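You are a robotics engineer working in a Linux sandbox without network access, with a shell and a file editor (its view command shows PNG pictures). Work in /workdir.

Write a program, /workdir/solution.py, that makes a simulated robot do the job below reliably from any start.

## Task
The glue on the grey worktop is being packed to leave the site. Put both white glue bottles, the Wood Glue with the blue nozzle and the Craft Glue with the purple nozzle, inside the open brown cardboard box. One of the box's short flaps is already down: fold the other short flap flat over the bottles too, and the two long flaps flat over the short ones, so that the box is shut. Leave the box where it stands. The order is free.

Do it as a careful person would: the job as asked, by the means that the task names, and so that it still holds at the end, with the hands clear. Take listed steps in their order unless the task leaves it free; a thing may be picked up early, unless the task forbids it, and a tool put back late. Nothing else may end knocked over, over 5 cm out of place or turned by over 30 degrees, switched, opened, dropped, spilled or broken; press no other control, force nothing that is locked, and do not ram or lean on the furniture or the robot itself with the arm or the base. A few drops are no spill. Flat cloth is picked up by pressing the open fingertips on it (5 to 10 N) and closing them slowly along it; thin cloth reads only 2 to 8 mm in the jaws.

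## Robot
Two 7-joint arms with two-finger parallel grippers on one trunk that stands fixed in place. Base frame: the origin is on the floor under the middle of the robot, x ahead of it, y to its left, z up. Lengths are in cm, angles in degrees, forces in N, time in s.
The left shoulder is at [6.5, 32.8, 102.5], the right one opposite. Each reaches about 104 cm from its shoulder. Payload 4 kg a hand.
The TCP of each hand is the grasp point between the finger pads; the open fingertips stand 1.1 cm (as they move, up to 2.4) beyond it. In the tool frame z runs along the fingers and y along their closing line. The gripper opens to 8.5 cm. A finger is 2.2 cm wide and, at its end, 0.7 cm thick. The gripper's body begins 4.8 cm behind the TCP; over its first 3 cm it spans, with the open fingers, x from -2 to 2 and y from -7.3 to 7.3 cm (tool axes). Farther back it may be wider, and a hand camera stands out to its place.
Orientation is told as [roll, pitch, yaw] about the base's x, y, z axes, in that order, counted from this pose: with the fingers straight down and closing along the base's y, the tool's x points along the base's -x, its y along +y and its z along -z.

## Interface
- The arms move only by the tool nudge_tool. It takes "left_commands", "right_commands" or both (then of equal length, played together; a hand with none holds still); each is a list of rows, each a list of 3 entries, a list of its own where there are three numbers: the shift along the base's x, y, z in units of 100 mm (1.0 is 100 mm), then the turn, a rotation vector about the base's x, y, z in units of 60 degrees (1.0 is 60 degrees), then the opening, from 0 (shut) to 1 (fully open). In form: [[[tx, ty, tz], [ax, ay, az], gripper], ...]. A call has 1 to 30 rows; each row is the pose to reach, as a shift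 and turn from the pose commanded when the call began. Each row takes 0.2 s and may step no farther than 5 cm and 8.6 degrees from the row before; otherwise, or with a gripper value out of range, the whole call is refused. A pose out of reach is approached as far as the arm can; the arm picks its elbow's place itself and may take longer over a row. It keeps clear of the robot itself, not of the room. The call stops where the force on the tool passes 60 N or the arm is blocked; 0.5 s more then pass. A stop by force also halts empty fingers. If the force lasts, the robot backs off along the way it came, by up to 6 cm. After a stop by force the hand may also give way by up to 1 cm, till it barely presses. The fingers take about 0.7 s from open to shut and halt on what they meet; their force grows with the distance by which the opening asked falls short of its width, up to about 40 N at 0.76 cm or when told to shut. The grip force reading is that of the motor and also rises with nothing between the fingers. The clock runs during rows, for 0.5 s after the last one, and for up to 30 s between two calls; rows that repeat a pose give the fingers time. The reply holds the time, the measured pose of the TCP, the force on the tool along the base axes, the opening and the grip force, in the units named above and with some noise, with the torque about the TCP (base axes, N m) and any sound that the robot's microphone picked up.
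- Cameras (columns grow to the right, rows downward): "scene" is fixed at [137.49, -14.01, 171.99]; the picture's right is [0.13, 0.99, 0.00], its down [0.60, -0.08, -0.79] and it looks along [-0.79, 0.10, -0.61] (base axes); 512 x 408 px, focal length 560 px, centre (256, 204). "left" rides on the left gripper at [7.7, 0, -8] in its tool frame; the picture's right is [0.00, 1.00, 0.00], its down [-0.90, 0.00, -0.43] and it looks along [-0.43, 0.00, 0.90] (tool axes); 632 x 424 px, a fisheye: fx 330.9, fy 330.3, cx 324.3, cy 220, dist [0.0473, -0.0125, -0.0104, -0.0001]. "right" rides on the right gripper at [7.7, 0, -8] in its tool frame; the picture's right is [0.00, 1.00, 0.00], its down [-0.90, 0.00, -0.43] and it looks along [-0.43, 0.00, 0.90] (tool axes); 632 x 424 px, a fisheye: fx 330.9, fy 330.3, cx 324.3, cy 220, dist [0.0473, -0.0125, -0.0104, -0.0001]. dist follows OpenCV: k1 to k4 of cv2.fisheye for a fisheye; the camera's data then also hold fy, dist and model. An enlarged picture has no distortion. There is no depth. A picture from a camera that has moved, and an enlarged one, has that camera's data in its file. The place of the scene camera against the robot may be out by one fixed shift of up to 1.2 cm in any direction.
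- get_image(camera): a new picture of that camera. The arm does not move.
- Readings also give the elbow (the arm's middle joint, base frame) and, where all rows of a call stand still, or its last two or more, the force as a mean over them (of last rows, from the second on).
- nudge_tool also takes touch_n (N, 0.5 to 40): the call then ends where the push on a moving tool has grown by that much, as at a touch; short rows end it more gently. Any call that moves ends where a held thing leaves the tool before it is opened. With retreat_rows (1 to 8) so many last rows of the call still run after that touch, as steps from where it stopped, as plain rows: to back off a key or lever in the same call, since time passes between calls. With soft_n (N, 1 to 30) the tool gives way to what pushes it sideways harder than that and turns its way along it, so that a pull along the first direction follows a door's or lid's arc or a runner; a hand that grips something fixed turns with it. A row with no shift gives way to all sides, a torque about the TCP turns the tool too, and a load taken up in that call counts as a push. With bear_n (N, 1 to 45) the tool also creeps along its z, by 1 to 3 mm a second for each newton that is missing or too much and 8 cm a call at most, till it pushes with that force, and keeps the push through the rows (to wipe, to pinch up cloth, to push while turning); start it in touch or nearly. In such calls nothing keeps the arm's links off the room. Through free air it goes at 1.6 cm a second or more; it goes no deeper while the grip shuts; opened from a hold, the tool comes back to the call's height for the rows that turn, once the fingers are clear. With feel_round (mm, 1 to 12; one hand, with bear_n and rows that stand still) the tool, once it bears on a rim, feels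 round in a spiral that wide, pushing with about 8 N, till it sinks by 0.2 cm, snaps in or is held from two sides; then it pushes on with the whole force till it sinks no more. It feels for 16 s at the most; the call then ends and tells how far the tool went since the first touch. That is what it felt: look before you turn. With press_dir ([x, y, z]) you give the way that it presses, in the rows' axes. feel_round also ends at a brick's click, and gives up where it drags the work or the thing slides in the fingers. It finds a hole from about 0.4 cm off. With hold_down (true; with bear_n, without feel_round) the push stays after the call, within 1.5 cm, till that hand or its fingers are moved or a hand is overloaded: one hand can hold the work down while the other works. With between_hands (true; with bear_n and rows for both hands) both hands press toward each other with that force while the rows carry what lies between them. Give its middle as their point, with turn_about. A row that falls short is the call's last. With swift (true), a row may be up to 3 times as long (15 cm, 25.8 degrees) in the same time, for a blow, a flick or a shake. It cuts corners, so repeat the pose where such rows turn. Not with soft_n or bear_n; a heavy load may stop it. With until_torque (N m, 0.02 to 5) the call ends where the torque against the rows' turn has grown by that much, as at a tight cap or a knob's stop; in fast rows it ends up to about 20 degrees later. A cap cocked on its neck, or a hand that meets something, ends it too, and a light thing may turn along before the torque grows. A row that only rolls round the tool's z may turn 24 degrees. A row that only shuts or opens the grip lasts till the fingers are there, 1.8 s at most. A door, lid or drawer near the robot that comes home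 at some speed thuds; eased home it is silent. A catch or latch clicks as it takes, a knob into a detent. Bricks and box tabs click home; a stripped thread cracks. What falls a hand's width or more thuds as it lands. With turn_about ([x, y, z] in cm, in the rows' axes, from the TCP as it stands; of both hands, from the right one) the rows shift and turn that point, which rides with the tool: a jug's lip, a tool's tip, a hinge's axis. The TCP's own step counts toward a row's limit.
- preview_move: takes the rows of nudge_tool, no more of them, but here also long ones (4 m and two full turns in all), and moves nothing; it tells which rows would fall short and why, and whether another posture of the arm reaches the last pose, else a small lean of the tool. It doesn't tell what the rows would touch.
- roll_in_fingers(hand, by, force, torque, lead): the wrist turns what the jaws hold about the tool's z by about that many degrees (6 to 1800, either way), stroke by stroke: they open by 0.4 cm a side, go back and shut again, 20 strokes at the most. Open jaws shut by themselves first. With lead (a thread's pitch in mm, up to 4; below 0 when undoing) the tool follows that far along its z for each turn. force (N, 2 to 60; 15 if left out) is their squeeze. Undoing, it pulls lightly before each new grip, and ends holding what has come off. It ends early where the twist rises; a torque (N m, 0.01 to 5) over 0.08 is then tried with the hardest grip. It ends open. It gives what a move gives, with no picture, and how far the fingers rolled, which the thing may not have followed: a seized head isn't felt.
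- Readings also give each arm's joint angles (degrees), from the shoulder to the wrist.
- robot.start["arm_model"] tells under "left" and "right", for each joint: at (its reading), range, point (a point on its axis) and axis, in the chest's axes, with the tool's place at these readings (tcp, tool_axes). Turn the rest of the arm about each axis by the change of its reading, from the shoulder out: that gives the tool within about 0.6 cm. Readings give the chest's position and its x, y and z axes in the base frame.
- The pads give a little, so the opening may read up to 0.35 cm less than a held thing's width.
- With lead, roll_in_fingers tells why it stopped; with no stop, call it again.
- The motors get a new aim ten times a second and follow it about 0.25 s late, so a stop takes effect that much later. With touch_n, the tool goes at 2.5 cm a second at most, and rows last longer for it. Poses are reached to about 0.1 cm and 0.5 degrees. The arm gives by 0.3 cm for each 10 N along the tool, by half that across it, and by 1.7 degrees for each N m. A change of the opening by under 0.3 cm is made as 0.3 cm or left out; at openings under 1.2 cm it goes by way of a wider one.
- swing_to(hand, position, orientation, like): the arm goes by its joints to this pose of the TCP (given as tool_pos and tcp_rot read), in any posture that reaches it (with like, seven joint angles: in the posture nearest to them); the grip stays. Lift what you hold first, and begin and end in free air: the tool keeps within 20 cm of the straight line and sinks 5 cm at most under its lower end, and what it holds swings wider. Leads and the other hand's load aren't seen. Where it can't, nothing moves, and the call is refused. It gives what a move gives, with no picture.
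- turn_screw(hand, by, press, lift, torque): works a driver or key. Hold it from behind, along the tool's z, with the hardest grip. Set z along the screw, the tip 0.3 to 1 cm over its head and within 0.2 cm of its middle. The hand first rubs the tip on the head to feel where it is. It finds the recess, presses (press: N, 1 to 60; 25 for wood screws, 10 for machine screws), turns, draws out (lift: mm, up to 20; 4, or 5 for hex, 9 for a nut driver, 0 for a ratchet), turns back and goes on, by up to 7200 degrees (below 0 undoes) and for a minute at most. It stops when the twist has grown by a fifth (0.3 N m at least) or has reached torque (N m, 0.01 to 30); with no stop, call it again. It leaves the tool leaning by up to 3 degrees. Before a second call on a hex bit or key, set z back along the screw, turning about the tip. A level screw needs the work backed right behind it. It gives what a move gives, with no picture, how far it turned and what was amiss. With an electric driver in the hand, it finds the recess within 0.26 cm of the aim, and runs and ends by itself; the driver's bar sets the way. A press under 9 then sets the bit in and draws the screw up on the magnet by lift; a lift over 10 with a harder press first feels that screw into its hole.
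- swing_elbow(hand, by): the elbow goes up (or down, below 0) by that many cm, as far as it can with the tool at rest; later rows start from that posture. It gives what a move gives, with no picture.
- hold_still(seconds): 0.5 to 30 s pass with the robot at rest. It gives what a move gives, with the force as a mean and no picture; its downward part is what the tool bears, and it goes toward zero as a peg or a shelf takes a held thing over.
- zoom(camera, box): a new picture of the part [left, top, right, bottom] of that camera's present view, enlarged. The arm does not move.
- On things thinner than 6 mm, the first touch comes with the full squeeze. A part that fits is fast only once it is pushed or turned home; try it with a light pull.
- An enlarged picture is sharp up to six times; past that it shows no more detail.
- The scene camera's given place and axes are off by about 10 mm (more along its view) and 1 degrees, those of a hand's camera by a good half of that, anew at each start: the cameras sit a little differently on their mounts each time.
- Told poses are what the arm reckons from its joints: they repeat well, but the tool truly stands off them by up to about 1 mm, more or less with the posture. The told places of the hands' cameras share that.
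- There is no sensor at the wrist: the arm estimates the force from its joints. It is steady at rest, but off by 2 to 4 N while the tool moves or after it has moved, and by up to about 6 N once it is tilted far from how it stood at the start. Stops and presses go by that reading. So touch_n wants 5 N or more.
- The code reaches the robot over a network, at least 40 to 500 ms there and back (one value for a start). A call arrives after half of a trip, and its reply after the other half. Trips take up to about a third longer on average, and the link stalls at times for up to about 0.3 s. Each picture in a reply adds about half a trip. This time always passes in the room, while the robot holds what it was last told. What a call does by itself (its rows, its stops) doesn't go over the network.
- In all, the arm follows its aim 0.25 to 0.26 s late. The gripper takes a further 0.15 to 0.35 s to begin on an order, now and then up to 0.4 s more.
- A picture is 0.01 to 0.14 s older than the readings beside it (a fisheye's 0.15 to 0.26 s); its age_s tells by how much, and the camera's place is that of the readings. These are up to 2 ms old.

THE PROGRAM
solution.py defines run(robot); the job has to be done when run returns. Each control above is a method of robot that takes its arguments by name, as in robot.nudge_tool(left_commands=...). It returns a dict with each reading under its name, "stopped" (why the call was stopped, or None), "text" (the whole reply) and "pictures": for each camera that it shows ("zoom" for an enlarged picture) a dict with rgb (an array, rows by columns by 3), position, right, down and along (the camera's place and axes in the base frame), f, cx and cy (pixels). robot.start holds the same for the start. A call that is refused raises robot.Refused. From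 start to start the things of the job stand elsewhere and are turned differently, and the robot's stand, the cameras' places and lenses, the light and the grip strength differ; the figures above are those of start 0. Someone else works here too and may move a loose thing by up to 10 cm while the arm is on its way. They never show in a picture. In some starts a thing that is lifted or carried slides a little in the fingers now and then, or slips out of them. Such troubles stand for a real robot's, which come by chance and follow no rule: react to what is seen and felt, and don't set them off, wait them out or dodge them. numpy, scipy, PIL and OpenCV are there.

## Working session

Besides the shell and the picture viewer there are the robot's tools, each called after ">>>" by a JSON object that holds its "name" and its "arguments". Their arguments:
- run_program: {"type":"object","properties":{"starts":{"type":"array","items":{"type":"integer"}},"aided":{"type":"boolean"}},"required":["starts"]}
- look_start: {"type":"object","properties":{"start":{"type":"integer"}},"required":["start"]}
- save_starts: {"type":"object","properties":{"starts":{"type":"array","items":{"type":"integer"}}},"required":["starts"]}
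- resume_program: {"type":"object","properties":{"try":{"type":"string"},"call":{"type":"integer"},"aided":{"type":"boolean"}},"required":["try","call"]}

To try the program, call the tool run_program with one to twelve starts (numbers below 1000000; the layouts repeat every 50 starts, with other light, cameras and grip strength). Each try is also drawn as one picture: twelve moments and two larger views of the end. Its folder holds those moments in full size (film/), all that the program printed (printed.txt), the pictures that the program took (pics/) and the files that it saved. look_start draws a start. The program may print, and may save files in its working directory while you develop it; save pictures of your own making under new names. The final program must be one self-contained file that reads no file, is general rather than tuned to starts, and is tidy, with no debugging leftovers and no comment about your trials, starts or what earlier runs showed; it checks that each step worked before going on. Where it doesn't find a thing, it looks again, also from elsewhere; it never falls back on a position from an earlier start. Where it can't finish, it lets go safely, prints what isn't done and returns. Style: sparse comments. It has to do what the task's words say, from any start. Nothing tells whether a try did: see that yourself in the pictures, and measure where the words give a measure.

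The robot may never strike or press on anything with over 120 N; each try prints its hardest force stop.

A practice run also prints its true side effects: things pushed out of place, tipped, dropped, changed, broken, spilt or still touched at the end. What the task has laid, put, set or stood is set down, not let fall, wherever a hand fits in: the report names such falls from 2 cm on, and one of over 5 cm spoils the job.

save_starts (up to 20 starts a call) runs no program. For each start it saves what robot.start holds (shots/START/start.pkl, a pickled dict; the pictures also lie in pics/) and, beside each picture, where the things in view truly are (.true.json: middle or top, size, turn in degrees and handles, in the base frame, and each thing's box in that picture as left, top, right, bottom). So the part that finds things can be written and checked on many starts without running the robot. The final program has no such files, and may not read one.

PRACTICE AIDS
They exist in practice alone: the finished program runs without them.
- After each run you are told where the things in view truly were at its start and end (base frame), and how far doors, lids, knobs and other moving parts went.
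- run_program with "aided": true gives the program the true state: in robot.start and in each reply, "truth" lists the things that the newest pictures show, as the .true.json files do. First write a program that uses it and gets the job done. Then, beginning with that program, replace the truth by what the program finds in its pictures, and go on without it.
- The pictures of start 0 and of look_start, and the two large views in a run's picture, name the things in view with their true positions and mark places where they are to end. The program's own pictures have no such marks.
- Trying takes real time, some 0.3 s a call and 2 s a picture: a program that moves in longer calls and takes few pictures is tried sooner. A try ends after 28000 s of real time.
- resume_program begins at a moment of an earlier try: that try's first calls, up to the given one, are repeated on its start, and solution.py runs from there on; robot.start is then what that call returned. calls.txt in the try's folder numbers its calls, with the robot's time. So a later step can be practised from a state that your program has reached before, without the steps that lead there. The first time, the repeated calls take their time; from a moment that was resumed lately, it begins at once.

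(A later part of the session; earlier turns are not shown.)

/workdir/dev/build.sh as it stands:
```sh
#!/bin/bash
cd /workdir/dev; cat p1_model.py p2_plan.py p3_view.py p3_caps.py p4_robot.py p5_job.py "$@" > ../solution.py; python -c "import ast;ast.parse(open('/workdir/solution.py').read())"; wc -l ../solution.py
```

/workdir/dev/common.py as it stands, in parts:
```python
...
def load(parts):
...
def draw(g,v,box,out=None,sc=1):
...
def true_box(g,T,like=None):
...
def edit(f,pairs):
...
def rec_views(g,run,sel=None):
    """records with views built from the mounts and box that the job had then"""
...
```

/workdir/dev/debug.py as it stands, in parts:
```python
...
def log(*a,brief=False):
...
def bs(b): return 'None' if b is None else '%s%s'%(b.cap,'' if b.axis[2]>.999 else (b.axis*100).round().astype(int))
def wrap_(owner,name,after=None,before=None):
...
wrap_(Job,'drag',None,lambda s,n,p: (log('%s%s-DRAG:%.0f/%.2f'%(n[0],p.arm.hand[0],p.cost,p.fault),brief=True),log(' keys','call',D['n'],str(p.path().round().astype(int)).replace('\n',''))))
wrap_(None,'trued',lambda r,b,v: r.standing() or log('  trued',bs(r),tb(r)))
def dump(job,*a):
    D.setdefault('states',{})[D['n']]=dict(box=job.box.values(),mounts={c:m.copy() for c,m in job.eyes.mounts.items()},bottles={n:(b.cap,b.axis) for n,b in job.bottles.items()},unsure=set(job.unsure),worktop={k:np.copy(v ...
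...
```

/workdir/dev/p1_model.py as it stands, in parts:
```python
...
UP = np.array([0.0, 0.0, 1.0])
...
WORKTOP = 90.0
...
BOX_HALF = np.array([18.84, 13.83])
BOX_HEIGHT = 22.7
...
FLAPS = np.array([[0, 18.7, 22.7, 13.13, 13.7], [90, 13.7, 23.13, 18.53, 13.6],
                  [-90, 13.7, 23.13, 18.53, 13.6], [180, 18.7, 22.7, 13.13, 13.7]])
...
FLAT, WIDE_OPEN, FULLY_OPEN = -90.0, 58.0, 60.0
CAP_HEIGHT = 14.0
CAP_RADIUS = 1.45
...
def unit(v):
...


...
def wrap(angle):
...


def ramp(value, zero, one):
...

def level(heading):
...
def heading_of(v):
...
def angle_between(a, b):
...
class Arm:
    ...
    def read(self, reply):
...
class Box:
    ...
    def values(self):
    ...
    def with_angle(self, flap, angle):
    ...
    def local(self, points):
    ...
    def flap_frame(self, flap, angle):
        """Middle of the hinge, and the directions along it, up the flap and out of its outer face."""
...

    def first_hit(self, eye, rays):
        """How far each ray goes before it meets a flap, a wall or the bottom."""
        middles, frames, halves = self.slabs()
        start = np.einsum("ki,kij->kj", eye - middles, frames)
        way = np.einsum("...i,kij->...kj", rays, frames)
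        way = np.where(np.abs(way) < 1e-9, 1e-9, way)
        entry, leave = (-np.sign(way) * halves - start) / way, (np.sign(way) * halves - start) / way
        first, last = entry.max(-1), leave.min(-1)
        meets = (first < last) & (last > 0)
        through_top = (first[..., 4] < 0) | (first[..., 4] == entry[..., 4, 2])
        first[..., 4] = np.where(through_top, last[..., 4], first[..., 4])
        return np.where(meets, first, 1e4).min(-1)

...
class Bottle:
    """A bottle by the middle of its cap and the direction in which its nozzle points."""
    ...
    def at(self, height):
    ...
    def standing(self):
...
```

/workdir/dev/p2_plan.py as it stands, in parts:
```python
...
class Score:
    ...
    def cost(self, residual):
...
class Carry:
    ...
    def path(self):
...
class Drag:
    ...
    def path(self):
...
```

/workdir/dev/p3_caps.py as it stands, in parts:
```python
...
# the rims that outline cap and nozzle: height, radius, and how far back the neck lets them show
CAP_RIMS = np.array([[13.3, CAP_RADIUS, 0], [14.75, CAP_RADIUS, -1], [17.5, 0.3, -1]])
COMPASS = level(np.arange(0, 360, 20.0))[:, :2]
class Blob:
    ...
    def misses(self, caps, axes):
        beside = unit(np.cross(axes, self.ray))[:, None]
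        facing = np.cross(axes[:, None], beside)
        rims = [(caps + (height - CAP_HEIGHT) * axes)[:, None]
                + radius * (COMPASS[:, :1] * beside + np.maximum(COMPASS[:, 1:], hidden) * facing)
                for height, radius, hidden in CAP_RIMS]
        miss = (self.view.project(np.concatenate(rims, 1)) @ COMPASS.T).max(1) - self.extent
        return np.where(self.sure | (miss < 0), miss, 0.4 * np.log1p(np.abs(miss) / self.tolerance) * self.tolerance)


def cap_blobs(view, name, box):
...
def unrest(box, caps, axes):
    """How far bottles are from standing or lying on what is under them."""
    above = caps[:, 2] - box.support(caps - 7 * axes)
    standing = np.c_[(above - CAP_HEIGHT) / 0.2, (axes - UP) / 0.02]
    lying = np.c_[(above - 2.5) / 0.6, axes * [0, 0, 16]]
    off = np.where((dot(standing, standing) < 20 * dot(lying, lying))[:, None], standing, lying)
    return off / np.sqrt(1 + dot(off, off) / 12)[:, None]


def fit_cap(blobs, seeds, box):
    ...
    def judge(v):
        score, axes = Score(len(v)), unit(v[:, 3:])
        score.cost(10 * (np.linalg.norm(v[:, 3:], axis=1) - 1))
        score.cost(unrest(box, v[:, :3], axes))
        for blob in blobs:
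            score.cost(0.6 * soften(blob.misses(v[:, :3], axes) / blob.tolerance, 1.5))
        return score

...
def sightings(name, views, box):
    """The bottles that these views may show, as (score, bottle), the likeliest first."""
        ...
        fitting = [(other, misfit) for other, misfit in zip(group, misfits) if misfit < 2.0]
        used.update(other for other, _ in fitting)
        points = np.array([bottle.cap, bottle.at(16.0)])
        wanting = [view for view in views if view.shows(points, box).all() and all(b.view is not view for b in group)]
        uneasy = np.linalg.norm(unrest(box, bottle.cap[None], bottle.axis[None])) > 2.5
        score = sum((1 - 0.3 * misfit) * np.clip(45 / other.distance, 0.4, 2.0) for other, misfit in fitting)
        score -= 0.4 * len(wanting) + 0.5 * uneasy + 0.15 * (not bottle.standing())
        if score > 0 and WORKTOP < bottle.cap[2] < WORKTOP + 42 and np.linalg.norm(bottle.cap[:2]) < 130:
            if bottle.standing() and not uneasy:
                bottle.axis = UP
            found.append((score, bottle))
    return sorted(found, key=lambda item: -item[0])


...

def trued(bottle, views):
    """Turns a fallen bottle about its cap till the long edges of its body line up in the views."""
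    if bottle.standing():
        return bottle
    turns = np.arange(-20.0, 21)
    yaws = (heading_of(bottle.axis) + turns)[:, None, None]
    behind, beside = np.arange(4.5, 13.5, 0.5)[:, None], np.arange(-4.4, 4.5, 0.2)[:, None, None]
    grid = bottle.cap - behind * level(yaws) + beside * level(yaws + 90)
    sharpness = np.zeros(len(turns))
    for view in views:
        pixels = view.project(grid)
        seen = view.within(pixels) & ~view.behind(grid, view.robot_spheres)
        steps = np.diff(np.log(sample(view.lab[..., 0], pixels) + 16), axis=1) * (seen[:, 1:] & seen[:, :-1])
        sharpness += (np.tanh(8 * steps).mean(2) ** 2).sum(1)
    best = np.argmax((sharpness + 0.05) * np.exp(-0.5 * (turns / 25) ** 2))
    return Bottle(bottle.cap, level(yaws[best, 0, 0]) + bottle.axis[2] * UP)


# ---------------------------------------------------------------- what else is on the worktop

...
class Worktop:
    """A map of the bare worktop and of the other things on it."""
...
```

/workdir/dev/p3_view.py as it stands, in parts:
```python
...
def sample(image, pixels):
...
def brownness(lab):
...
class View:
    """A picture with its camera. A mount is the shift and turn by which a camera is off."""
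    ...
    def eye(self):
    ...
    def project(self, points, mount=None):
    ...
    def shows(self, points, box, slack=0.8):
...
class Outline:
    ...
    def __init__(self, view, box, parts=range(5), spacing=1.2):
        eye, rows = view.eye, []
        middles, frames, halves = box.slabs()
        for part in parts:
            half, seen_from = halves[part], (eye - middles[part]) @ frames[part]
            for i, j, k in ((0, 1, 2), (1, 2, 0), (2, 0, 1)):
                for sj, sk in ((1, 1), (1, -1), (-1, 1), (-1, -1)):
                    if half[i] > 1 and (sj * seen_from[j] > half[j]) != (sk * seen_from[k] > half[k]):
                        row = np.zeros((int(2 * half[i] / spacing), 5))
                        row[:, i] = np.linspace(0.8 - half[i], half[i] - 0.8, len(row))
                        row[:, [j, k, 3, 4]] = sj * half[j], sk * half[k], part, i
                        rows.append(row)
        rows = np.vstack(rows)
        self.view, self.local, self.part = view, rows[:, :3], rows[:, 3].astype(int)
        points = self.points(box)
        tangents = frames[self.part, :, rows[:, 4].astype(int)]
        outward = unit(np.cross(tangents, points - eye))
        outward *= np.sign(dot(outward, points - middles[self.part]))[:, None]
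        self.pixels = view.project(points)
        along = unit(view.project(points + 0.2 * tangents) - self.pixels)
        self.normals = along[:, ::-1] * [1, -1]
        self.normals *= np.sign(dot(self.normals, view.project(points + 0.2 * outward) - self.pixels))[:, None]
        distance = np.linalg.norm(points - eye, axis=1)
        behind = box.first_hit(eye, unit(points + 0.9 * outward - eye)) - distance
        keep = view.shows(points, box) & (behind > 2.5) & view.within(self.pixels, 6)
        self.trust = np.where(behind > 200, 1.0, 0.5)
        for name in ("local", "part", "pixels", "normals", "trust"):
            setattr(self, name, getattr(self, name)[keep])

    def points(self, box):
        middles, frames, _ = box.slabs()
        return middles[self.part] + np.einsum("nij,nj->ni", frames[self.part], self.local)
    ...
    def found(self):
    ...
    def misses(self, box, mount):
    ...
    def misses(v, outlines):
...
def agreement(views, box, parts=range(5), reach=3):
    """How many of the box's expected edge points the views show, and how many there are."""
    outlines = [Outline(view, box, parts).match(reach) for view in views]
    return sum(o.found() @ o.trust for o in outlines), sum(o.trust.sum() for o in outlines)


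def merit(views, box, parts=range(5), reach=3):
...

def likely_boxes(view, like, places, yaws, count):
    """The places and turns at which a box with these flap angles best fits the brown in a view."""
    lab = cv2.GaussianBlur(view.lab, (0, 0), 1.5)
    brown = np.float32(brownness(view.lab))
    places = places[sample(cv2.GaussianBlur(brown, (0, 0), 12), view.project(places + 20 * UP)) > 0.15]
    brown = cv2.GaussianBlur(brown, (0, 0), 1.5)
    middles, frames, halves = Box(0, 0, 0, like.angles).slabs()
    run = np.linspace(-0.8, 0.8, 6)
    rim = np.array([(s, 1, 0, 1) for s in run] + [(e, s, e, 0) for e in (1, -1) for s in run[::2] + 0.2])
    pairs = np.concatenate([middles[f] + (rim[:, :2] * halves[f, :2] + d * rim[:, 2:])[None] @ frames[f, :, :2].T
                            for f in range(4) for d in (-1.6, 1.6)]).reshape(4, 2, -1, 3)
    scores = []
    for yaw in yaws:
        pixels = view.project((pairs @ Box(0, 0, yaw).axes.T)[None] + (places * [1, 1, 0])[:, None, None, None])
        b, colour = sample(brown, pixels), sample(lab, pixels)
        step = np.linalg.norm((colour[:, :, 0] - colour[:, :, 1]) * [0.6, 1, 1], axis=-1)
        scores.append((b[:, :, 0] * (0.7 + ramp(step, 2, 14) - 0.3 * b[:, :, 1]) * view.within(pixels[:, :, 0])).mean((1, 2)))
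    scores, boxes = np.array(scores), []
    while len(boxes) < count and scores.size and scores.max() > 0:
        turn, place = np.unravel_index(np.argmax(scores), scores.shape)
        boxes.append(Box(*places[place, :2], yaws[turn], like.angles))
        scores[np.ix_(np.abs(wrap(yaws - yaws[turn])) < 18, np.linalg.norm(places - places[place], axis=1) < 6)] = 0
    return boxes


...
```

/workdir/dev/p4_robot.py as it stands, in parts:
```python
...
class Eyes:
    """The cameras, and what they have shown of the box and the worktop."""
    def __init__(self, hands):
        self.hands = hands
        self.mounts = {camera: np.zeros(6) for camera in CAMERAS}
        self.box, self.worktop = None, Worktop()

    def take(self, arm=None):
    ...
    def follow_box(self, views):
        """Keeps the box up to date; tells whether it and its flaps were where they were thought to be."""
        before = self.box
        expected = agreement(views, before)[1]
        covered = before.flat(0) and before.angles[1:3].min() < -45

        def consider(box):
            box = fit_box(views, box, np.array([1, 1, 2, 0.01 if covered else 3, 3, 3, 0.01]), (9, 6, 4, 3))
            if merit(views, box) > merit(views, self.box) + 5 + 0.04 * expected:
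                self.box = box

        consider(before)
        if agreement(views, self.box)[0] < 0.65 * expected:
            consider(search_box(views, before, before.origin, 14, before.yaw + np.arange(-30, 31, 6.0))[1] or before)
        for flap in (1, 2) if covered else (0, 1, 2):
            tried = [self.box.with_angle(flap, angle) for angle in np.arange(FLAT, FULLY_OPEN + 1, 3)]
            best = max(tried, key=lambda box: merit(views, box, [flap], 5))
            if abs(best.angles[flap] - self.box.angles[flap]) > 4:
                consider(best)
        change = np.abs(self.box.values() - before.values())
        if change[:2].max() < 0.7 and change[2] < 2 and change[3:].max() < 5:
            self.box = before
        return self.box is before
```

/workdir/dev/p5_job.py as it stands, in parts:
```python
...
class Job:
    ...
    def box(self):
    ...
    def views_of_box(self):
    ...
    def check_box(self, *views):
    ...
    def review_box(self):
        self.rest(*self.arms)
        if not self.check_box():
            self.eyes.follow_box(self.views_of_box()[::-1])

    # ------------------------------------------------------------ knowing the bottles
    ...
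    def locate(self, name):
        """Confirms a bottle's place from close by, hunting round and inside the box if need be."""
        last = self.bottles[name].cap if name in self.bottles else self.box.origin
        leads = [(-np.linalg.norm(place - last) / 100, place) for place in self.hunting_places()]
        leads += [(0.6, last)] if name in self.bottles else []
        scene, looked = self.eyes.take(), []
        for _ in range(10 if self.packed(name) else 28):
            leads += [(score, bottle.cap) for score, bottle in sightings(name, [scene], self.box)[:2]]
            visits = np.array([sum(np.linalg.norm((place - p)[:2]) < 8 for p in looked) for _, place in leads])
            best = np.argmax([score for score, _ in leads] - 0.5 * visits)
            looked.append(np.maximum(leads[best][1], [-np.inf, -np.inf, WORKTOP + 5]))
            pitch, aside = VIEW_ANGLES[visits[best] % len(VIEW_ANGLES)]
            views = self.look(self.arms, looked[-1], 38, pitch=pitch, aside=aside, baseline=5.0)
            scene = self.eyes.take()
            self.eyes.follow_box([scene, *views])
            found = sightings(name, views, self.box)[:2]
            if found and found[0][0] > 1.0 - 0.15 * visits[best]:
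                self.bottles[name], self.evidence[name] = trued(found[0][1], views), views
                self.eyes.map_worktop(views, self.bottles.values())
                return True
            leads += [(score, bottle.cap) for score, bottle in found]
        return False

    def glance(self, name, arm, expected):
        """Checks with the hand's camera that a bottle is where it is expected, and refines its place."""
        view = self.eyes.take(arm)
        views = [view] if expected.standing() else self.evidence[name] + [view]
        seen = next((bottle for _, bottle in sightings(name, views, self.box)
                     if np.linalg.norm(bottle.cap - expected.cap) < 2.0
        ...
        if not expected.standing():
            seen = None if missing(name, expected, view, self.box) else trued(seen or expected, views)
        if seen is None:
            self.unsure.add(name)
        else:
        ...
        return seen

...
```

View /tmp/m.png

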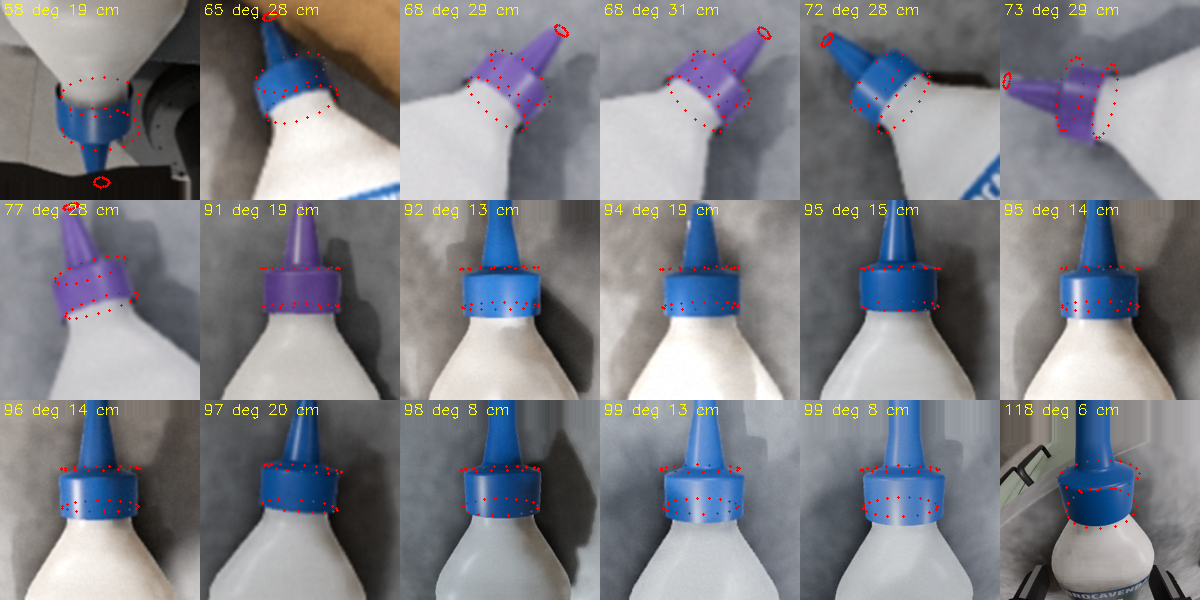

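```bash
cd /workdir/dev; cat > t_lyfit.py <<'E'
from common import *
g=load(['p1_model','p2_plan','p3_view','p3_caps']); globals().update(g)
D=pickle.load(open('/tmp/lying.pkl','rb'))
for d in D: d['v']=View(d['pic'],d['cam'],d['mounts'],d['spheres']); d['Box']=Box(*d['box'][:3],d['box'][3:])
groups=[]
for a,b in zip(D,D[1:]):
    if 'locate' in a['caller'] and b['k']==a['k']+1 and a['run']==b['run'] and a['name']==b['name']: groups.append([a,b])
for d in D:
    if 'glance' in d['caller']:
        P=[p for p in groups if len(p)==2 and p[0]['run']==d['run'] and p[0]['k']<d['k'] and np.linalg.norm(p[0]['cap']-d['cap'])<.3]
        if P: groups.append(P[-1]+[e for e in D if e['run']==d['run'] and P[-1][1]['k']<e['k']<=d['k'] and e['name']==d['name']])
def ev(show=False):
    rows=[]
    for G in groups:
        V=[d['v'] for d in G]; T=Bottle(G[0]['cap'],G[0]['axis']); S=[s for s in sightings(G[0]['name'],V,G[0]['Box']) if np.linalg.norm(s[1].cap-T.cap)<4]
        if not S: rows.append([len(G),0]+[np.nan]*6); continue
        s,b=S[0]; t=trued(b,V); side=np.cross(UP,T.axis)
        rows.append([len(G),s,(t.at(7.)-T.at(7.))@T.axis,(b.at(7.)-T.at(7.))@side,(t.at(7.)-T.at(7.))@side,b.cap[2]-T.cap[2],np.degrees(b.axis[2]),wrap(heading_of(t.axis)-heading_of(T.axis))])
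    A=np.array(rows); np.set_printoptions(precision=2)
    for nm,m in(('pair',A[:,0]==2),('glance',A[:,0]>2)):
        print(nm,m.sum(),'none',np.isnan(A[m,2]).sum(),'score',np.percentile(A[m,1],[10,25,50]),'\n  along side side_trued z pitch yaw: mean',np.nanmean(A[m,2:],0),'sd',np.nanstd(A[m,2:],0),'max',np.nanmax(np.abs(A[m,2:]),0))
    return A
if __name__=='__main__':
    ev()
    # residual pattern at the true orientation
    M=[]
    for d in D:
        v=d['v']; T=Bottle(d['cap'],d['axis']); bl=[b for b in cap_blobs(v,d['name'],d['Box']) if np.linalg.norm(np.cross(b.ray,T.at(14.6)-v.eye))<1.6 and b.sure.all()]
        if bl:
            b=bl[0]; m=b.misses(T.cap[None],T.axis[None])[0]; m=(m+np.roll(m,9))/2; u=v.project(T.at(15.))-v.project(T.cap); k=int(round(heading_of(u)/20))%18
            sc=np.linalg.norm(v.project(T.cap+unit(np.cross(T.axis,b.ray)))-v.project(T.cap)); M.append(np.r_[np.linalg.norm(T.cap-v.eye),angle_between(T.cap-v.eye,T.axis),np.roll(m,-k)[:9]/sc])
    M=np.array(M)
    for lo,hi in((0,22),(22,35),(35,48),(48,99)):
        m=(M[:,0]>lo)&(M[:,0]<hi); print(lo,hi,m.sum(),np.median(M[m],0))
E
python t_lyfit.py
```

```text
pair 63 none 11 score [0.   0.35 1.24] 
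  along side side_trued z pitch yaw: mean [ 0.89  0.18  0.15 -0.18 -7.76  0.82] sd [ 2.53  1.04  0.91  0.3   3.46 28.46] max [ 14.07   7.15   5.94   0.94  17.91 158.76]
glance 72 none 1 score [1.99 2.31 2.65] 
  along side side_trued z pitch yaw: mean [ 0.16  0.06  0.04  0.3  -6.64  2.15] sd [ 1.67  0.3   0.35  0.33  4.14 18.73] max [ 14.07   0.63   2.56   0.86  12.59 158.76]
0 22 6 [19.36 98.11 -0.01 -0.01  0.   -0.02 -0.01 -0.02  0.    0.02  0.  ]
22 35 17 [29.09 72.17  0.05  0.08  0.07  0.01 -0.05 -0.01  0.04  0.07  0.08]
35 48 58 [42.7  62.49  0.17  0.16  0.12  0.06 -0.02  0.02  0.11  0.18  0.2 ]
48 99 17 [55.54 59.12  0.25  0.27  0.24  0.13  0.01  0.05  0.19  0.28  0.31]
```

```bash
cd /workdir/dev; python - <<'E'
from common import *
edit('p3_caps.py',[
('''        rims = [(caps + (height - CAP_HEIGHT) * axes)[:, None]
                + radius * (COMPASS[:, :1] * beside + np.maximum(COMPASS[:, 1:], hidden) * facing)
                for height, radius, hidden in CAP_RIMS]
''','''        rims = [(caps + (height - CAP_HEIGHT) * axes)[:, None]
                + radius * (COMPASS[:, :1] * beside + np.maximum(COMPASS[:, 1:], hidden) * facing)
                for height, radius, hidden in CAP_RIMS]
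        rims[2] -= np.clip(0.01 * self.distance - 0.15, 0, 0.5) * axes[:, None]  # blur eats the thin tip
'''),
('[[13.3, CAP_RADIUS, 0], ','[[13.3, CAP_RADIUS, 0.2], '),
('axes * [0, 0, 16]]','axes * [0, 0, 25]]'),
('score.cost(unrest(box, v[:, :3], axes))','score.cost(unrest(box, v[:, :3], axes) * np.sqrt(len(blobs)))'),
('''            if bottle.standing() and not uneasy:
                bottle.axis = UP
''','''            if not uneasy:
                bottle.axis = UP if bottle.standing() else level(heading_of(bottle.axis))
'''),
])
edit('t_lyfit.py',[("for a,b in zip(D,D[1:]):","D=[d for d in D if all(np.linalg.norm(np.cross(b.ray,d['cap']-10.5*d['axis']-d['v'].eye))>1.6 for b in cap_blobs(d['v'],d['name'],d['Box'])[:1])]\nfor a,b in zip(D,D[1:]):"),
("'sd',np.nanstd(A[m,2:],0),'max',np.nanmax(np.abs(A[m,2:]),0))","'|50,90,97|',*np.nanpercentile(np.abs(A[m,2:]),[50,90,97],axis=0))"),("mean',np.nanmean","median',np.nanmedian")])
E
python t_lyfit.py; cat t_stat.py | head -30
```

```text
pair 63 none 12 score [0.   0.59 1.23] 
  along side side_trued z pitch yaw: median [0.05 0.13 0.09 0.21 0.   0.18] |50,90,97| [0.15 0.17 0.16 0.21 0.   0.61] [0.39 0.44 0.47 0.48 0.   2.2 ] [ 6.33  4.01  3.53  0.53  0.   66.8 ]
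glance 72 none 2 score [1.91 2.23 2.66] 
  along side side_trued z pitch yaw: median [-0.13 -0.01  0.06  0.34  0.   -0.03] |50,90,97| [0.14 0.16 0.15 0.34 0.   0.51] [0.25 0.3  0.31 0.56 0.   1.38] [0.28 0.41 0.37 0.62 0.   1.87]
0 22 6 [19.36 98.11 -0.02 -0.02  0.   -0.   -0.   -0.    0.01  0.   -0.01]
22 35 17 [29.09 72.17 -0.06 -0.02 -0.01 -0.01 -0.04 -0.01 -0.03 -0.02 -0.03]
35 48 58 [42.7  62.49 -0.03 -0.03 -0.03 -0.   -0.03  0.01  0.02  0.02  0.01]
48 99 17 [55.54 59.12 -0.01  0.04  0.05  0.09  0.    0.03  0.07  0.06  0.05]
from common import *
g=load(['p1_model','p2_plan','p3_view','p3_caps']); globals().update(g); np.set_printoptions(precision=2)
G=[];B=[]
for run in sys.argv[1:] or RUNS:
    first,R,M,V,box=calibrated(g,run)
    for r in R:
        tb=true_box(g,r['truth']); bx=box if tb is None else Box(*box.values()[:3],np.where(np.isnan(tb[3:]),box.angles,tb[3:]))
        if r['caller'].startswith('in_hand'): continue
        for n in BOTTLES:
            DEBUG.clear(); find_bottle(n,[r['view']],bx); v=r['view']
            for d in DEBUG:
                b=Bottle(d[2],d[3]); e=min([np.linalg.norm(b.at(8.75)-t['centre']) for t in r['truth'] if t['name']=='glue bottle']+[99])
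                side=unit(np.cross(b.axis,b.cap-v.eye)); P=np.array([b.at(10.5)+k*side for k in(-1.75,1.75)]+[b.at(11.3)])
                lab=sample(v.lab,v.project(P)); sat=hue_and_saturation(lab)[1]; capl=sample(v.lab,v.project(b.cap[None]))[0,0]
                row=[np.linalg.norm(b.cap-v.eye),d[5][0],d[7],np.sort(sat)[1],np.sort(lab[:,0])[1]/max(capl,1),bx.holds(b.cap),b.standing()]
                (G if e<1.5 else B).append(row)
                if e<1.5 and (d[5][0]>1.1 or row[3]>.3 or row[4]<1.1) and row[0]<30: print(r['file'][-24:],np.array(row))
G=np.array(G,float);B=np.array(B,float)
for lo,hi in((0,20),(20,45),(45,200)):
    x=G[(G[:,0]>lo)&(G[:,0]<hi)]; y=B[(B[:,0]>lo)&(B[:,0]<hi)&(B[:,2]==0)]; print(lo,len(x),'misfit',np.percentile(x[:,1],[50,80,95]),'sat',np.percentile(x[:,3],[50,90,98]),'L',np.percentile(x[:,4],[2,10,50]),'| false',len(y),np.sort(y[:,1])[:12], ((y[:,1]<1.1)&(y[:,3]<.3)&(y[:,4]>1.15)).sum())
```

```bash
cd /workdir/dev; cat > /tmp/t.py <<'E'
import sys; sys.path.insert(0,'/workdir/dev')
from common import *
g=load(['p1_model','p2_plan','p3_view','p3_caps']); globals().update(g)
R=rec_views(g,'016_start105',range(107,130)); T=Box(73,5,180,[-90,45.5,45.5,-90]); F=T.with_angle(1,-90)
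for k,r in R.items():
    v=r['view']; print(k,r['cam'],r['caller'],r['box'][3:6],np.array([*agreement([v],T,[1]),*agreement([v],F,[1]),*agreement([v],T),*agreement([v],F)]))
ks=[k for k in R if 'review_box' in R[k]['caller']]
ims=[cv2.resize(draw(g,R[k]['view'],b),(500,370)) for b in(T,F) for k in(ks[0],ks[1],ks[5])]
cv2.imwrite('/tmp/m.png',np.vstack([np.hstack(ims[:3]),np.hstack(ims[3:])])[:,:,::-1])
E
python /tmp/t.py
```

```text
107 scene check_box/review_box/shut [29.7 46.1 45.6] [ 36.1  52.   42.1  53.  201.8 250.  230.8 286. ]
108 left push/shut/work [29.7 46.1 45.6] [  5.5  11.    0.9  14.   63.2  94.   65.2 103. ]
109 scene check_box/push/shut [29.7 46.1 45.6] [ 40.5  52.   42.1  53.  204.9 250.  229.8 286. ]
110 left look/push/shut [-90.   46.1  45.6] [ 34.   52.   29.2  46.  170.7 195.5 166.  194. ]
111 scene check_box/push/shut [-90.   46.1  45.6] [ 35.   52.   43.9  53.  226.3 250.  260.1 286. ]
112 scene check_box/review_box/shut [-90.   46.1  45.6] [ 32.2  52.   44.2  53.  222.  250.  258.7 286. ]
113 left look/views_of_box/review_box [-90.  -89.9  46.1] [ 25.7  52.   36.6  52.  163.9 201.5 168.9 203. ]
114 left look/views_of_box/review_box [-90.  -89.9  46.1] [ 10.9  30.   28.9  52.5 163.2 200.  196.2 244.5]
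115 left look/views_of_box/review_box [-90.  -89.9  46.1] [ 31.9  52.   11.6  40.  167.2 198.  132.8 167. ]
116 right look/views_of_box/review_box [-90.  -89.9  46.1] [ 43.7  49.5   9.1  22.  187.8 216.5 133.  212.5]
117 right look/views_of_box/review_box [-90.  -89.9  46.1] [ 20.8  38.   31.7  43.5 146.6 189.  168.6 213. ]
118 right look/views_of_box/review_box [-90.  -89.9  46.1] [ 44.9  49.   25.4  46.  178.9 207.  178.7 234.5]
119 scene views_of_box/review_box/shut [-90.  -89.9  46.1] [ 32.7  52.   43.5  53.  223.1 250.  258.9 286. ]
120 left push/shut/work [-90.  -89.9  46.1] [  0.1   1.   12.6  22.  164.  177.  142.  161. ]
121 scene check_box/push/shut [-90.  -89.9  46.1] [ 35.1  52.   42.7  53.  206.2 232.  239.8 268. ]
122 left look/push/shut [-90.  -89.9 -90. ] [ 36.6  52.   31.5  46.  118.9 195.5 113.4 194. ]
123 scene check_box/push/shut [-90.  -89.9 -90. ] [ 35.2  52.   44.4  53.  189.2 250.  224.2 286. ]
124 scene check_box/review_box/shut [-90.  -89.9 -90. ] [ 33.   52.   43.7  53.  180.7 250.  215.6 286. ]
```

View /tmp/m.png

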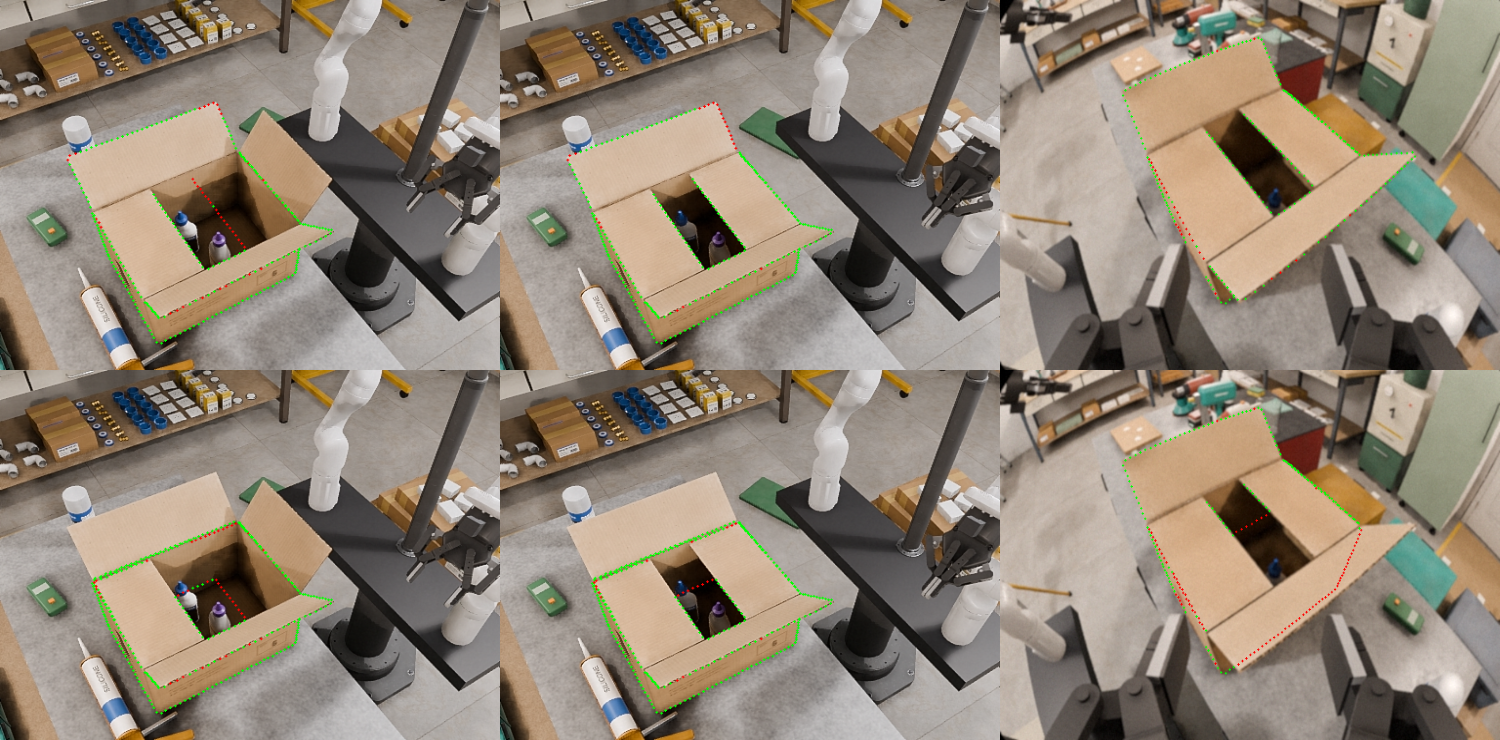

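```bash
cd /workdir/dev; python - <<'E'
from common import *
s=open('p3_caps.py').read()
a=s.index('def trued'); b=s.index('# ---------------------------------------------------------------- what else')
open('p3_caps.py','w').write(s[:a]+s[b:])
edit('p5_job.py',[('trued(found[0][1], views), views','found[0][1], views'),('else trued(seen or expected, views)','else seen or expected'),
('''        if not self.check_box():
            self.eyes.follow_box(self.views_of_box()[::-1])
''','''        if not self.check_box() or self.eyes.doubtful:
            self.eyes.follow_box(self.views_of_box()[::-1])
            self.eyes.doubtful = False
''')])
edit('p4_robot.py',[('''        self.box, self.worktop = None, Worktop()
''','''        self.box, self.doubtful, self.worktop = None, False, Worktop()
'''),('''            self.box = before
        return''','''            self.box = before
        self.doubtful |= self.box is not before
        return''')])
edit('p3_view.py',[
('''        self.trust = np.where(behind > 200, 1.0, 0.5)
        for name in ("local", "part", "pixels", "normals", "trust"):''','''        self.trust = np.where(behind > 200, 1.0, 0.5)
        # the rim shows as an edge whether its flap is open or shut, so it proves nothing
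        place = box.local(points)
        on_rim = (np.abs(place[:, 2] - BOX_HEIGHT) < 1.2) & (np.abs((np.abs(place[:, :2]) - BOX_HALF).max(1)) < 1.0)
        self.proof = self.trust * ~on_rim
        for name in ("local", "part", "pixels", "normals", "trust", "proof"):'''),
('return sum(o.found() @ o.trust for o in outlines), sum(o.trust.sum() for o in outlines)','return sum(o.found() @ o.proof for o in outlines), sum(o.proof.sum() for o in outlines)')])
edit('debug.py',[("wrap_(None,'trued',lambda r,b,v: r.standing() or log('  trued',bs(r),tb(r)))\n","")])
edit('t_lyfit.py',[("t=trued(b,V)","t=b")])
E
cat > t_follow.py <<'E'
from common import *
g=load(['p1_model','p2_plan','p3_view','p3_caps','p4_robot']); globals().update(g)
def follow(box,V):
    E=Eyes(None); E.box=box; E.follow_box(V); return E.box
for run in sys.argv[1:]:
    R=rec_views(g,run,lambda k,r:k>9 and('push' in r['caller'] or 'shut' in r['caller'])); n=0; bad=[]; last=np.array([30,45,45,-90.])
    for k,r in R.items():
        tb=true_box(g,r['truth'])
        if tb is not None: last=np.where(np.isnan(tb[3:]),last,tb[3:])
        if r['cam']!='scene' or 'check_box' not in r['caller']: continue
        T=Box(*r['box'][:3],last); V=[r['view']]
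        if k-1 in R and R[k-1]['cam']!='scene' and 'push' in R[k-1]['caller']: V.append(R[k-1]['view'])
        after=len(V)>1 and 'look' in R[k-1]['caller']
        tests=[('true',T)]
        if after:
            for f in range(3):
                if f==0 and last[1:3].min()<-45: continue
                tests+=[('f%d=%d'%(f,a),T.with_angle(f,a)) for a in((-90,) if last[f]>-80 else (40,-70))]
        for nm,B in tests:
            o=follow(B,V); e=np.abs(o.values()-T.values()); n+=1
            if e[3:].max()>6 or e[:2].max()>1: bad.append('%d(%d) %s true%s got%s'%(k,len(V),nm,last[:3].round(),o.angles[:3].round()))
    print(run,n,'bad:',len(bad),*bad,sep='\n   ' if bad else ' ',flush=True)
E
time (python t_follow.py 016_start101 016_start103 016_start105 016_start109 012_start61 012_start50 > /tmp/a.txt & python t_follow.py 016_start113 016_start116 016_start120 016_start131 012_start73 > /tmp/b.txt; wait); cat /tmp/a.txt /tmp/b.txt
```

```text
016_start101
   34
   bad:
   3
   168(2) f1=-70 true[-90. -90. -90.] got[-90. -70. -90.]
   168(2) f2=40 true[-90. -90. -90.] got[-90. -90. -83.]
   168(2) f2=-70 true[-90. -90. -90.] got[-90. -90. -83.]
016_start103
   21
   bad:
   5
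   127(2) f2=40 true[-90.  46. -90.] got[-89.  45. -82.]
   127(2) f2=-70 true[-90.  46. -90.] got[-90.  46. -70.]
   132(2) f1=-70 true[-90. -90. -90.] got[-90. -70. -90.]
   132(2) f2=40 true[-90. -90. -90.] got[-90. -89. -83.]
   132(2) f2=-70 true[-90. -90. -90.] got[-90. -90. -70.]
016_start105
   14
   bad:
   2
   111(2) f0=40 true[-90.  46.  46.] got[-24.  45.  46.]
   111(2) f0=-70 true[-90.  46.  46.] got[-70.  46.  46.]
016_start109
   21
   bad:
   7
   112(2) f2=40 true[-90.  46. -90.] got[-90.  45. -33.]
   112(2) f2=-70 true[-90.  46. -90.] got[-90.  45. -33.]
   113(1) true true[-90.  46. -90.] got[-90.  44. -32.]
   115(2) true true[-90.  46. -90.] got[-90.  44. -32.]
   117(2) f2=40 true[-90. -90. -90.] got[-90. -90. -32.]
   117(2) f2=-70 true[-90. -90. -90.] got[-90. -90. -32.]
   118(1) true true[-90. -90. -90.] got[-90. -90. -32.]
012_start61
   25
   bad:
   13
   50(2) f0=-70 true[-90.  45.  45.] got[-70.  45.  45.]
   55(2) f1=40 true[-90. -90.  46.] got[-89. -46.  45.]
   55(2) f1=-70 true[-90. -90.  46.] got[-90. -70.  46.]
   56(1) true true[-90. -90.  46.] got[-90. -47.  45.]
   60(2) true true[-90. -90. -90.] got[-90. -47. -90.]
   60(2) f1=40 true[-90. -90. -90.] got[-90. -47. -90.]
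   60(2) f1=-70 true[-90. -90. -90.] got[-90. -47. -90.]
   60(2) f2=-70 true[-90. -90. -90.] got[-90. -90. -70.]
   61(1) true true[-90. -90. -90.] got[-90. -47. -90.]
   62(1) true true[-90. -90. -90.] got[-90. -47. -90.]
   63(1) true true[-90. -90. -90.] got[-90. -47. -90.]
   64(1) true true[-90. -90. -90.] got[-90. -47. -90.]
   65(1) true true[-90. -90. -90.] got[-90. -47. -90.]
012_start50
   21
   bad:
   2
   75(2) f1=-70 true[-90. -90. -90.] got[-90. -70. -90.]
   75(2) f2=-70 true[-90. -90. -90.] got[-90. -90. -70.]
016_start113
   21
   bad:
   4
   98(2) f0=40 true[-90.  60.  52.] got[-50.  60.  51.]
   98(2) f0=-70 true[-90.  60.  52.] got[-50.  60.  51.]
   108(2) f2=40 true[-90. -90. -90.] got[-90. -90. -83.]
   108(2) f2=-70 true[-90. -90. -90.] got[-90. -90. -83.]
016_start116
   21
   bad:
   7
   193(2) f0=40 true[-90.  45.  45.] got[-10.  46.  45.]
   193(2) f0=-70 true[-90.  45.  45.] got[-70.  45.  45.]
   201(2) true true[-90. -90.  46.] got[-90. -39.  45.]
   203(2) f1=-70 true[-90. -90. -90.] got[-90. -70. -90.]
   203(2) f2=40 true[-90. -90. -90.] got[-90. -90. -47.]
   203(2) f2=-70 true[-90. -90. -90.] got[-90. -90. -70.]
   204(1) true true[-90. -90. -90.] got[-90. -39. -88.]
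016_start120
   21
   bad:
   6
   124(2) f0=40 true[-90.  46.  46.] got[-7. 45. 46.]
   124(2) f0=-70 true[-90.  46.  46.] got[-7. 45. 46.]
   125(1) true true[-90.  46.  46.] got[-7. 45. 46.]
   129(2) f2=-70 true[-90.  46. -90.] got[-90.  46. -70.]
   134(2) f1=-70 true[-90. -90. -90.] got[-90. -70. -90.]
   134(2) f2=-70 true[-90. -90. -90.] got[-90. -90. -70.]
016_start131
   21
   bad:
   2
   124(2) f2=40 true[-90. -90. -90.] got[-90. -90. -82.]
   124(2) f2=-70 true[-90. -90. -90.] got[-90. -90. -70.]
012_start73 25 bad: 0
real	1m7.133s
user	1m58.831s
sys	0m0.389s
```

```bash
cd /workdir/dev; python - <<'E'
from common import *
edit('p1_model.py',[
('''    def first_hit(self, eye, rays):''','''    def first_hit(self, eye, rays, skip=None):'''),
('''        return np.where(meets, first, 1e4).min(-1)''','''        return np.where(meets & (np.arange(5) != skip), first, 1e4).min(-1)''')])
edit('p3_view.py',[
('''        # the rim shows as an edge whether its flap is open or shut, so it proves nothing
        place = box.local(points)
        on_rim = (np.abs(place[:, 2] - BOX_HEIGHT) < 1.2) & (np.abs((np.abs(place[:, :2]) - BOX_HALF).max(1)) < 1.0)
        self.proof = self.trust * ~on_rim
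''','''        # the rim and the seams show as edges however the flaps stand, so what lines up with them proves nothing
        to_rim = (WORKTOP + FLAPS[1, 2] - eye[2]) / np.minimum(points[:, 2:] - eye[2], -1e-3)
        u, v, _ = np.abs(box.local(eye + to_rim * (points - eye))).T
        lines = np.abs([u - BOX_HALF[0], v - BOX_HALF[1], u - FLAPS[0, 1] + FLAPS[0, 4], v]).min(0)
        self.proof = self.trust * ((lines > 1.0) | (u > BOX_HALF[0] + 1) | (v > BOX_HALF[1] + 1))
'''),
('''def likely_boxes(''','''def face_points(box, flap):
    hinge, along, up, _ = box.flap_frame(flap, box.angles[flap])
    s, r = np.meshgrid(np.linspace(-0.92, 0.92, 16) * FLAPS[flap, 3], np.linspace(0.1, 0.9, 7) * FLAPS[flap, 4])
    return hinge + s.reshape(-1, 1) * along + r.reshape(-1, 1) * up


def flap_merits(view, box, flap, angles):
    """How well a view bears out each angle: by the flap's edges, and by cardboard showing where
    otherwise the room or the dark inside of the box would."""
    faces = np.vstack([face_points(box, other) for other in range(4)])
    faces = faces[view.shows(faces, box)]
    lit = np.percentile(sample(view.lab[..., 0], view.project(faces)), 70) if len(faces) else 60
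    merits = []
    for angle in angles:
        tried = box.with_angle(flap, angle)
        points = face_points(tried, flap)
        rays, lab = unit(points - view.eye), sample(view.lab, view.project(points))
        beyond = tried.first_hit(view.eye, rays, skip=flap)
        u, v, height = box.local(view.eye + (beyond[:, None] - 0.3) * rays).T
        inside = (np.abs(u) < BOX_HALF[0]) & (np.abs(v) < BOX_HALF[1]) & (height < 16)
        brown = brownness(lab)
        evidence = (beyond > 1e3) * (1.6 * brown - 1.2) + inside * (2 * brown * ramp(lab[:, 0] / lit, 0.5, 0.75) - 1)
        weight = view.shows(points, tried) * np.abs(rays @ tried.flap_frame(flap, angle)[3])
        merits.append(merit([view], tried, [flap], 4) + evidence @ weight)
    return np.array(merits)


def likely_boxes(''')])
edit('p4_robot.py',[('''            tried = [self.box.with_angle(flap, angle) for angle in np.arange(FLAT, FULLY_OPEN + 1, 3)]
            best = max(tried, key=lambda box: merit(views, box, [flap], 5))
            if abs(best.angles[flap] - self.box.angles[flap]) > 4:
                consider(best)
''','''            angles = np.r_[self.box.angles[flap], np.arange(FLAT, FULLY_OPEN + 1, 2.5)]
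            merits = sum(flap_merits(view, self.box, flap, angles) for view in views)
            if merits.max() > merits[0] + 7 + 2 * len(views):
                self.box = self.box.with_angle(flap, angles[np.argmax(merits)])
''')])
edit('t_follow.py',[("*bad,sep='\\n   ' if bad else ' ',","*['\\n   '+b for b in bad],")])
E
time (python t_follow.py 016_start101 016_start103 016_start105 016_start109 012_start61 012_start50 > /tmp/a.txt & python t_follow.py 016_start113 016_start116 016_start120 016_start131 012_start73 > /tmp/b.txt; wait); cat /tmp/a.txt /tmp/b.txt
```

```text
016_start101 34 bad: 6 
   143(1) true true[30. 45. 45.] got[42. 45. 45.] 
   145(2) true true[30. 45. 45.] got[42. 45. 45.] 
   147(2) f0=-90 true[30. 45. 60.] got[40. 45. 60.] 
   148(1) true true[30. 45. 60.] got[42. 45. 60.] 
   149(1) true true[30. 45. 60.] got[42. 45. 60.] 
   151(2) true true[30. 45. 60.] got[42. 45. 60.]
016_start103 21 bad: 0
016_start105 14 bad: 0
016_start109 21 bad: 0
012_start61 25 bad: 0
012_start50 21 bad: 0
016_start113 21 bad: 0
016_start116 21 bad: 0
016_start120 21 bad: 0
016_start131 21 bad: 0
012_start73 25 bad: 2 
   96(2) f0=40 true[-90.  45.  45.] got[-82.  45.  45.] 
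   96(2) f0=-70 true[-90.  45.  45.] got[-82.  45.  45.]
real	1m49.603s
user	3m13.079s
sys	0m0.203s
```

```bash
cd /workdir; ls; ls dev; wc -l dev/p*.py; cat dev/build.sh; ls runs | tail -30
```

```text
dev
dev_bak1
pics
runs
shots
solution.py
start0
build.sh
common.py
debug.py
embed.py
force.py
kin0.py
lib0.py
mock.py
mont.py
old_job.py
p1_model.py
p2_plan.py
p3_caps.py
p3_truth.py
p3_view.py
p4_robot.py
p5_job.py
resume.py
run_truth.py
t_17.py
t_bot.py
t_cal.py
t_dims.py
t_drop.py
t_drop2.py
t_flap.py
t_follow.py
t_held.py
t_lie.py
t_lyfit.py
t_lying.py
t_map.py
t_plan.py
t_prof.py
t_right.py
t_rough.py
t_stat.py
   375 dev/p1_model.py
   528 dev/p2_plan.py
   226 dev/p3_caps.py
    50 dev/p3_truth.py
   259 dev/p3_view.py
   124 dev/p4_robot.py
   474 dev/p5_job.py
  2036 total
#!/bin/bash
cd /workdir/dev; cat p1_model.py p2_plan.py p3_view.py p3_caps.py p4_robot.py p5_job.py "$@" > ../solution.py; python -c "import ast;ast.parse(open('/workdir/solution.py').read())"; wc -l ../solution.py
006_start27
007_start0
007_start2
008_start17
008_start23
008_start25
008_start29
008_start44
008_start6
009_start23
010_start23
011_start50
011_start61
011_start73
011_start83
012_start50
012_start61
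012_start73
012_start83
013_start83
014_start83
015_start83
016_start101
016_start103
016_start105
016_start109
016_start113
016_start116
016_start120
016_start131
```

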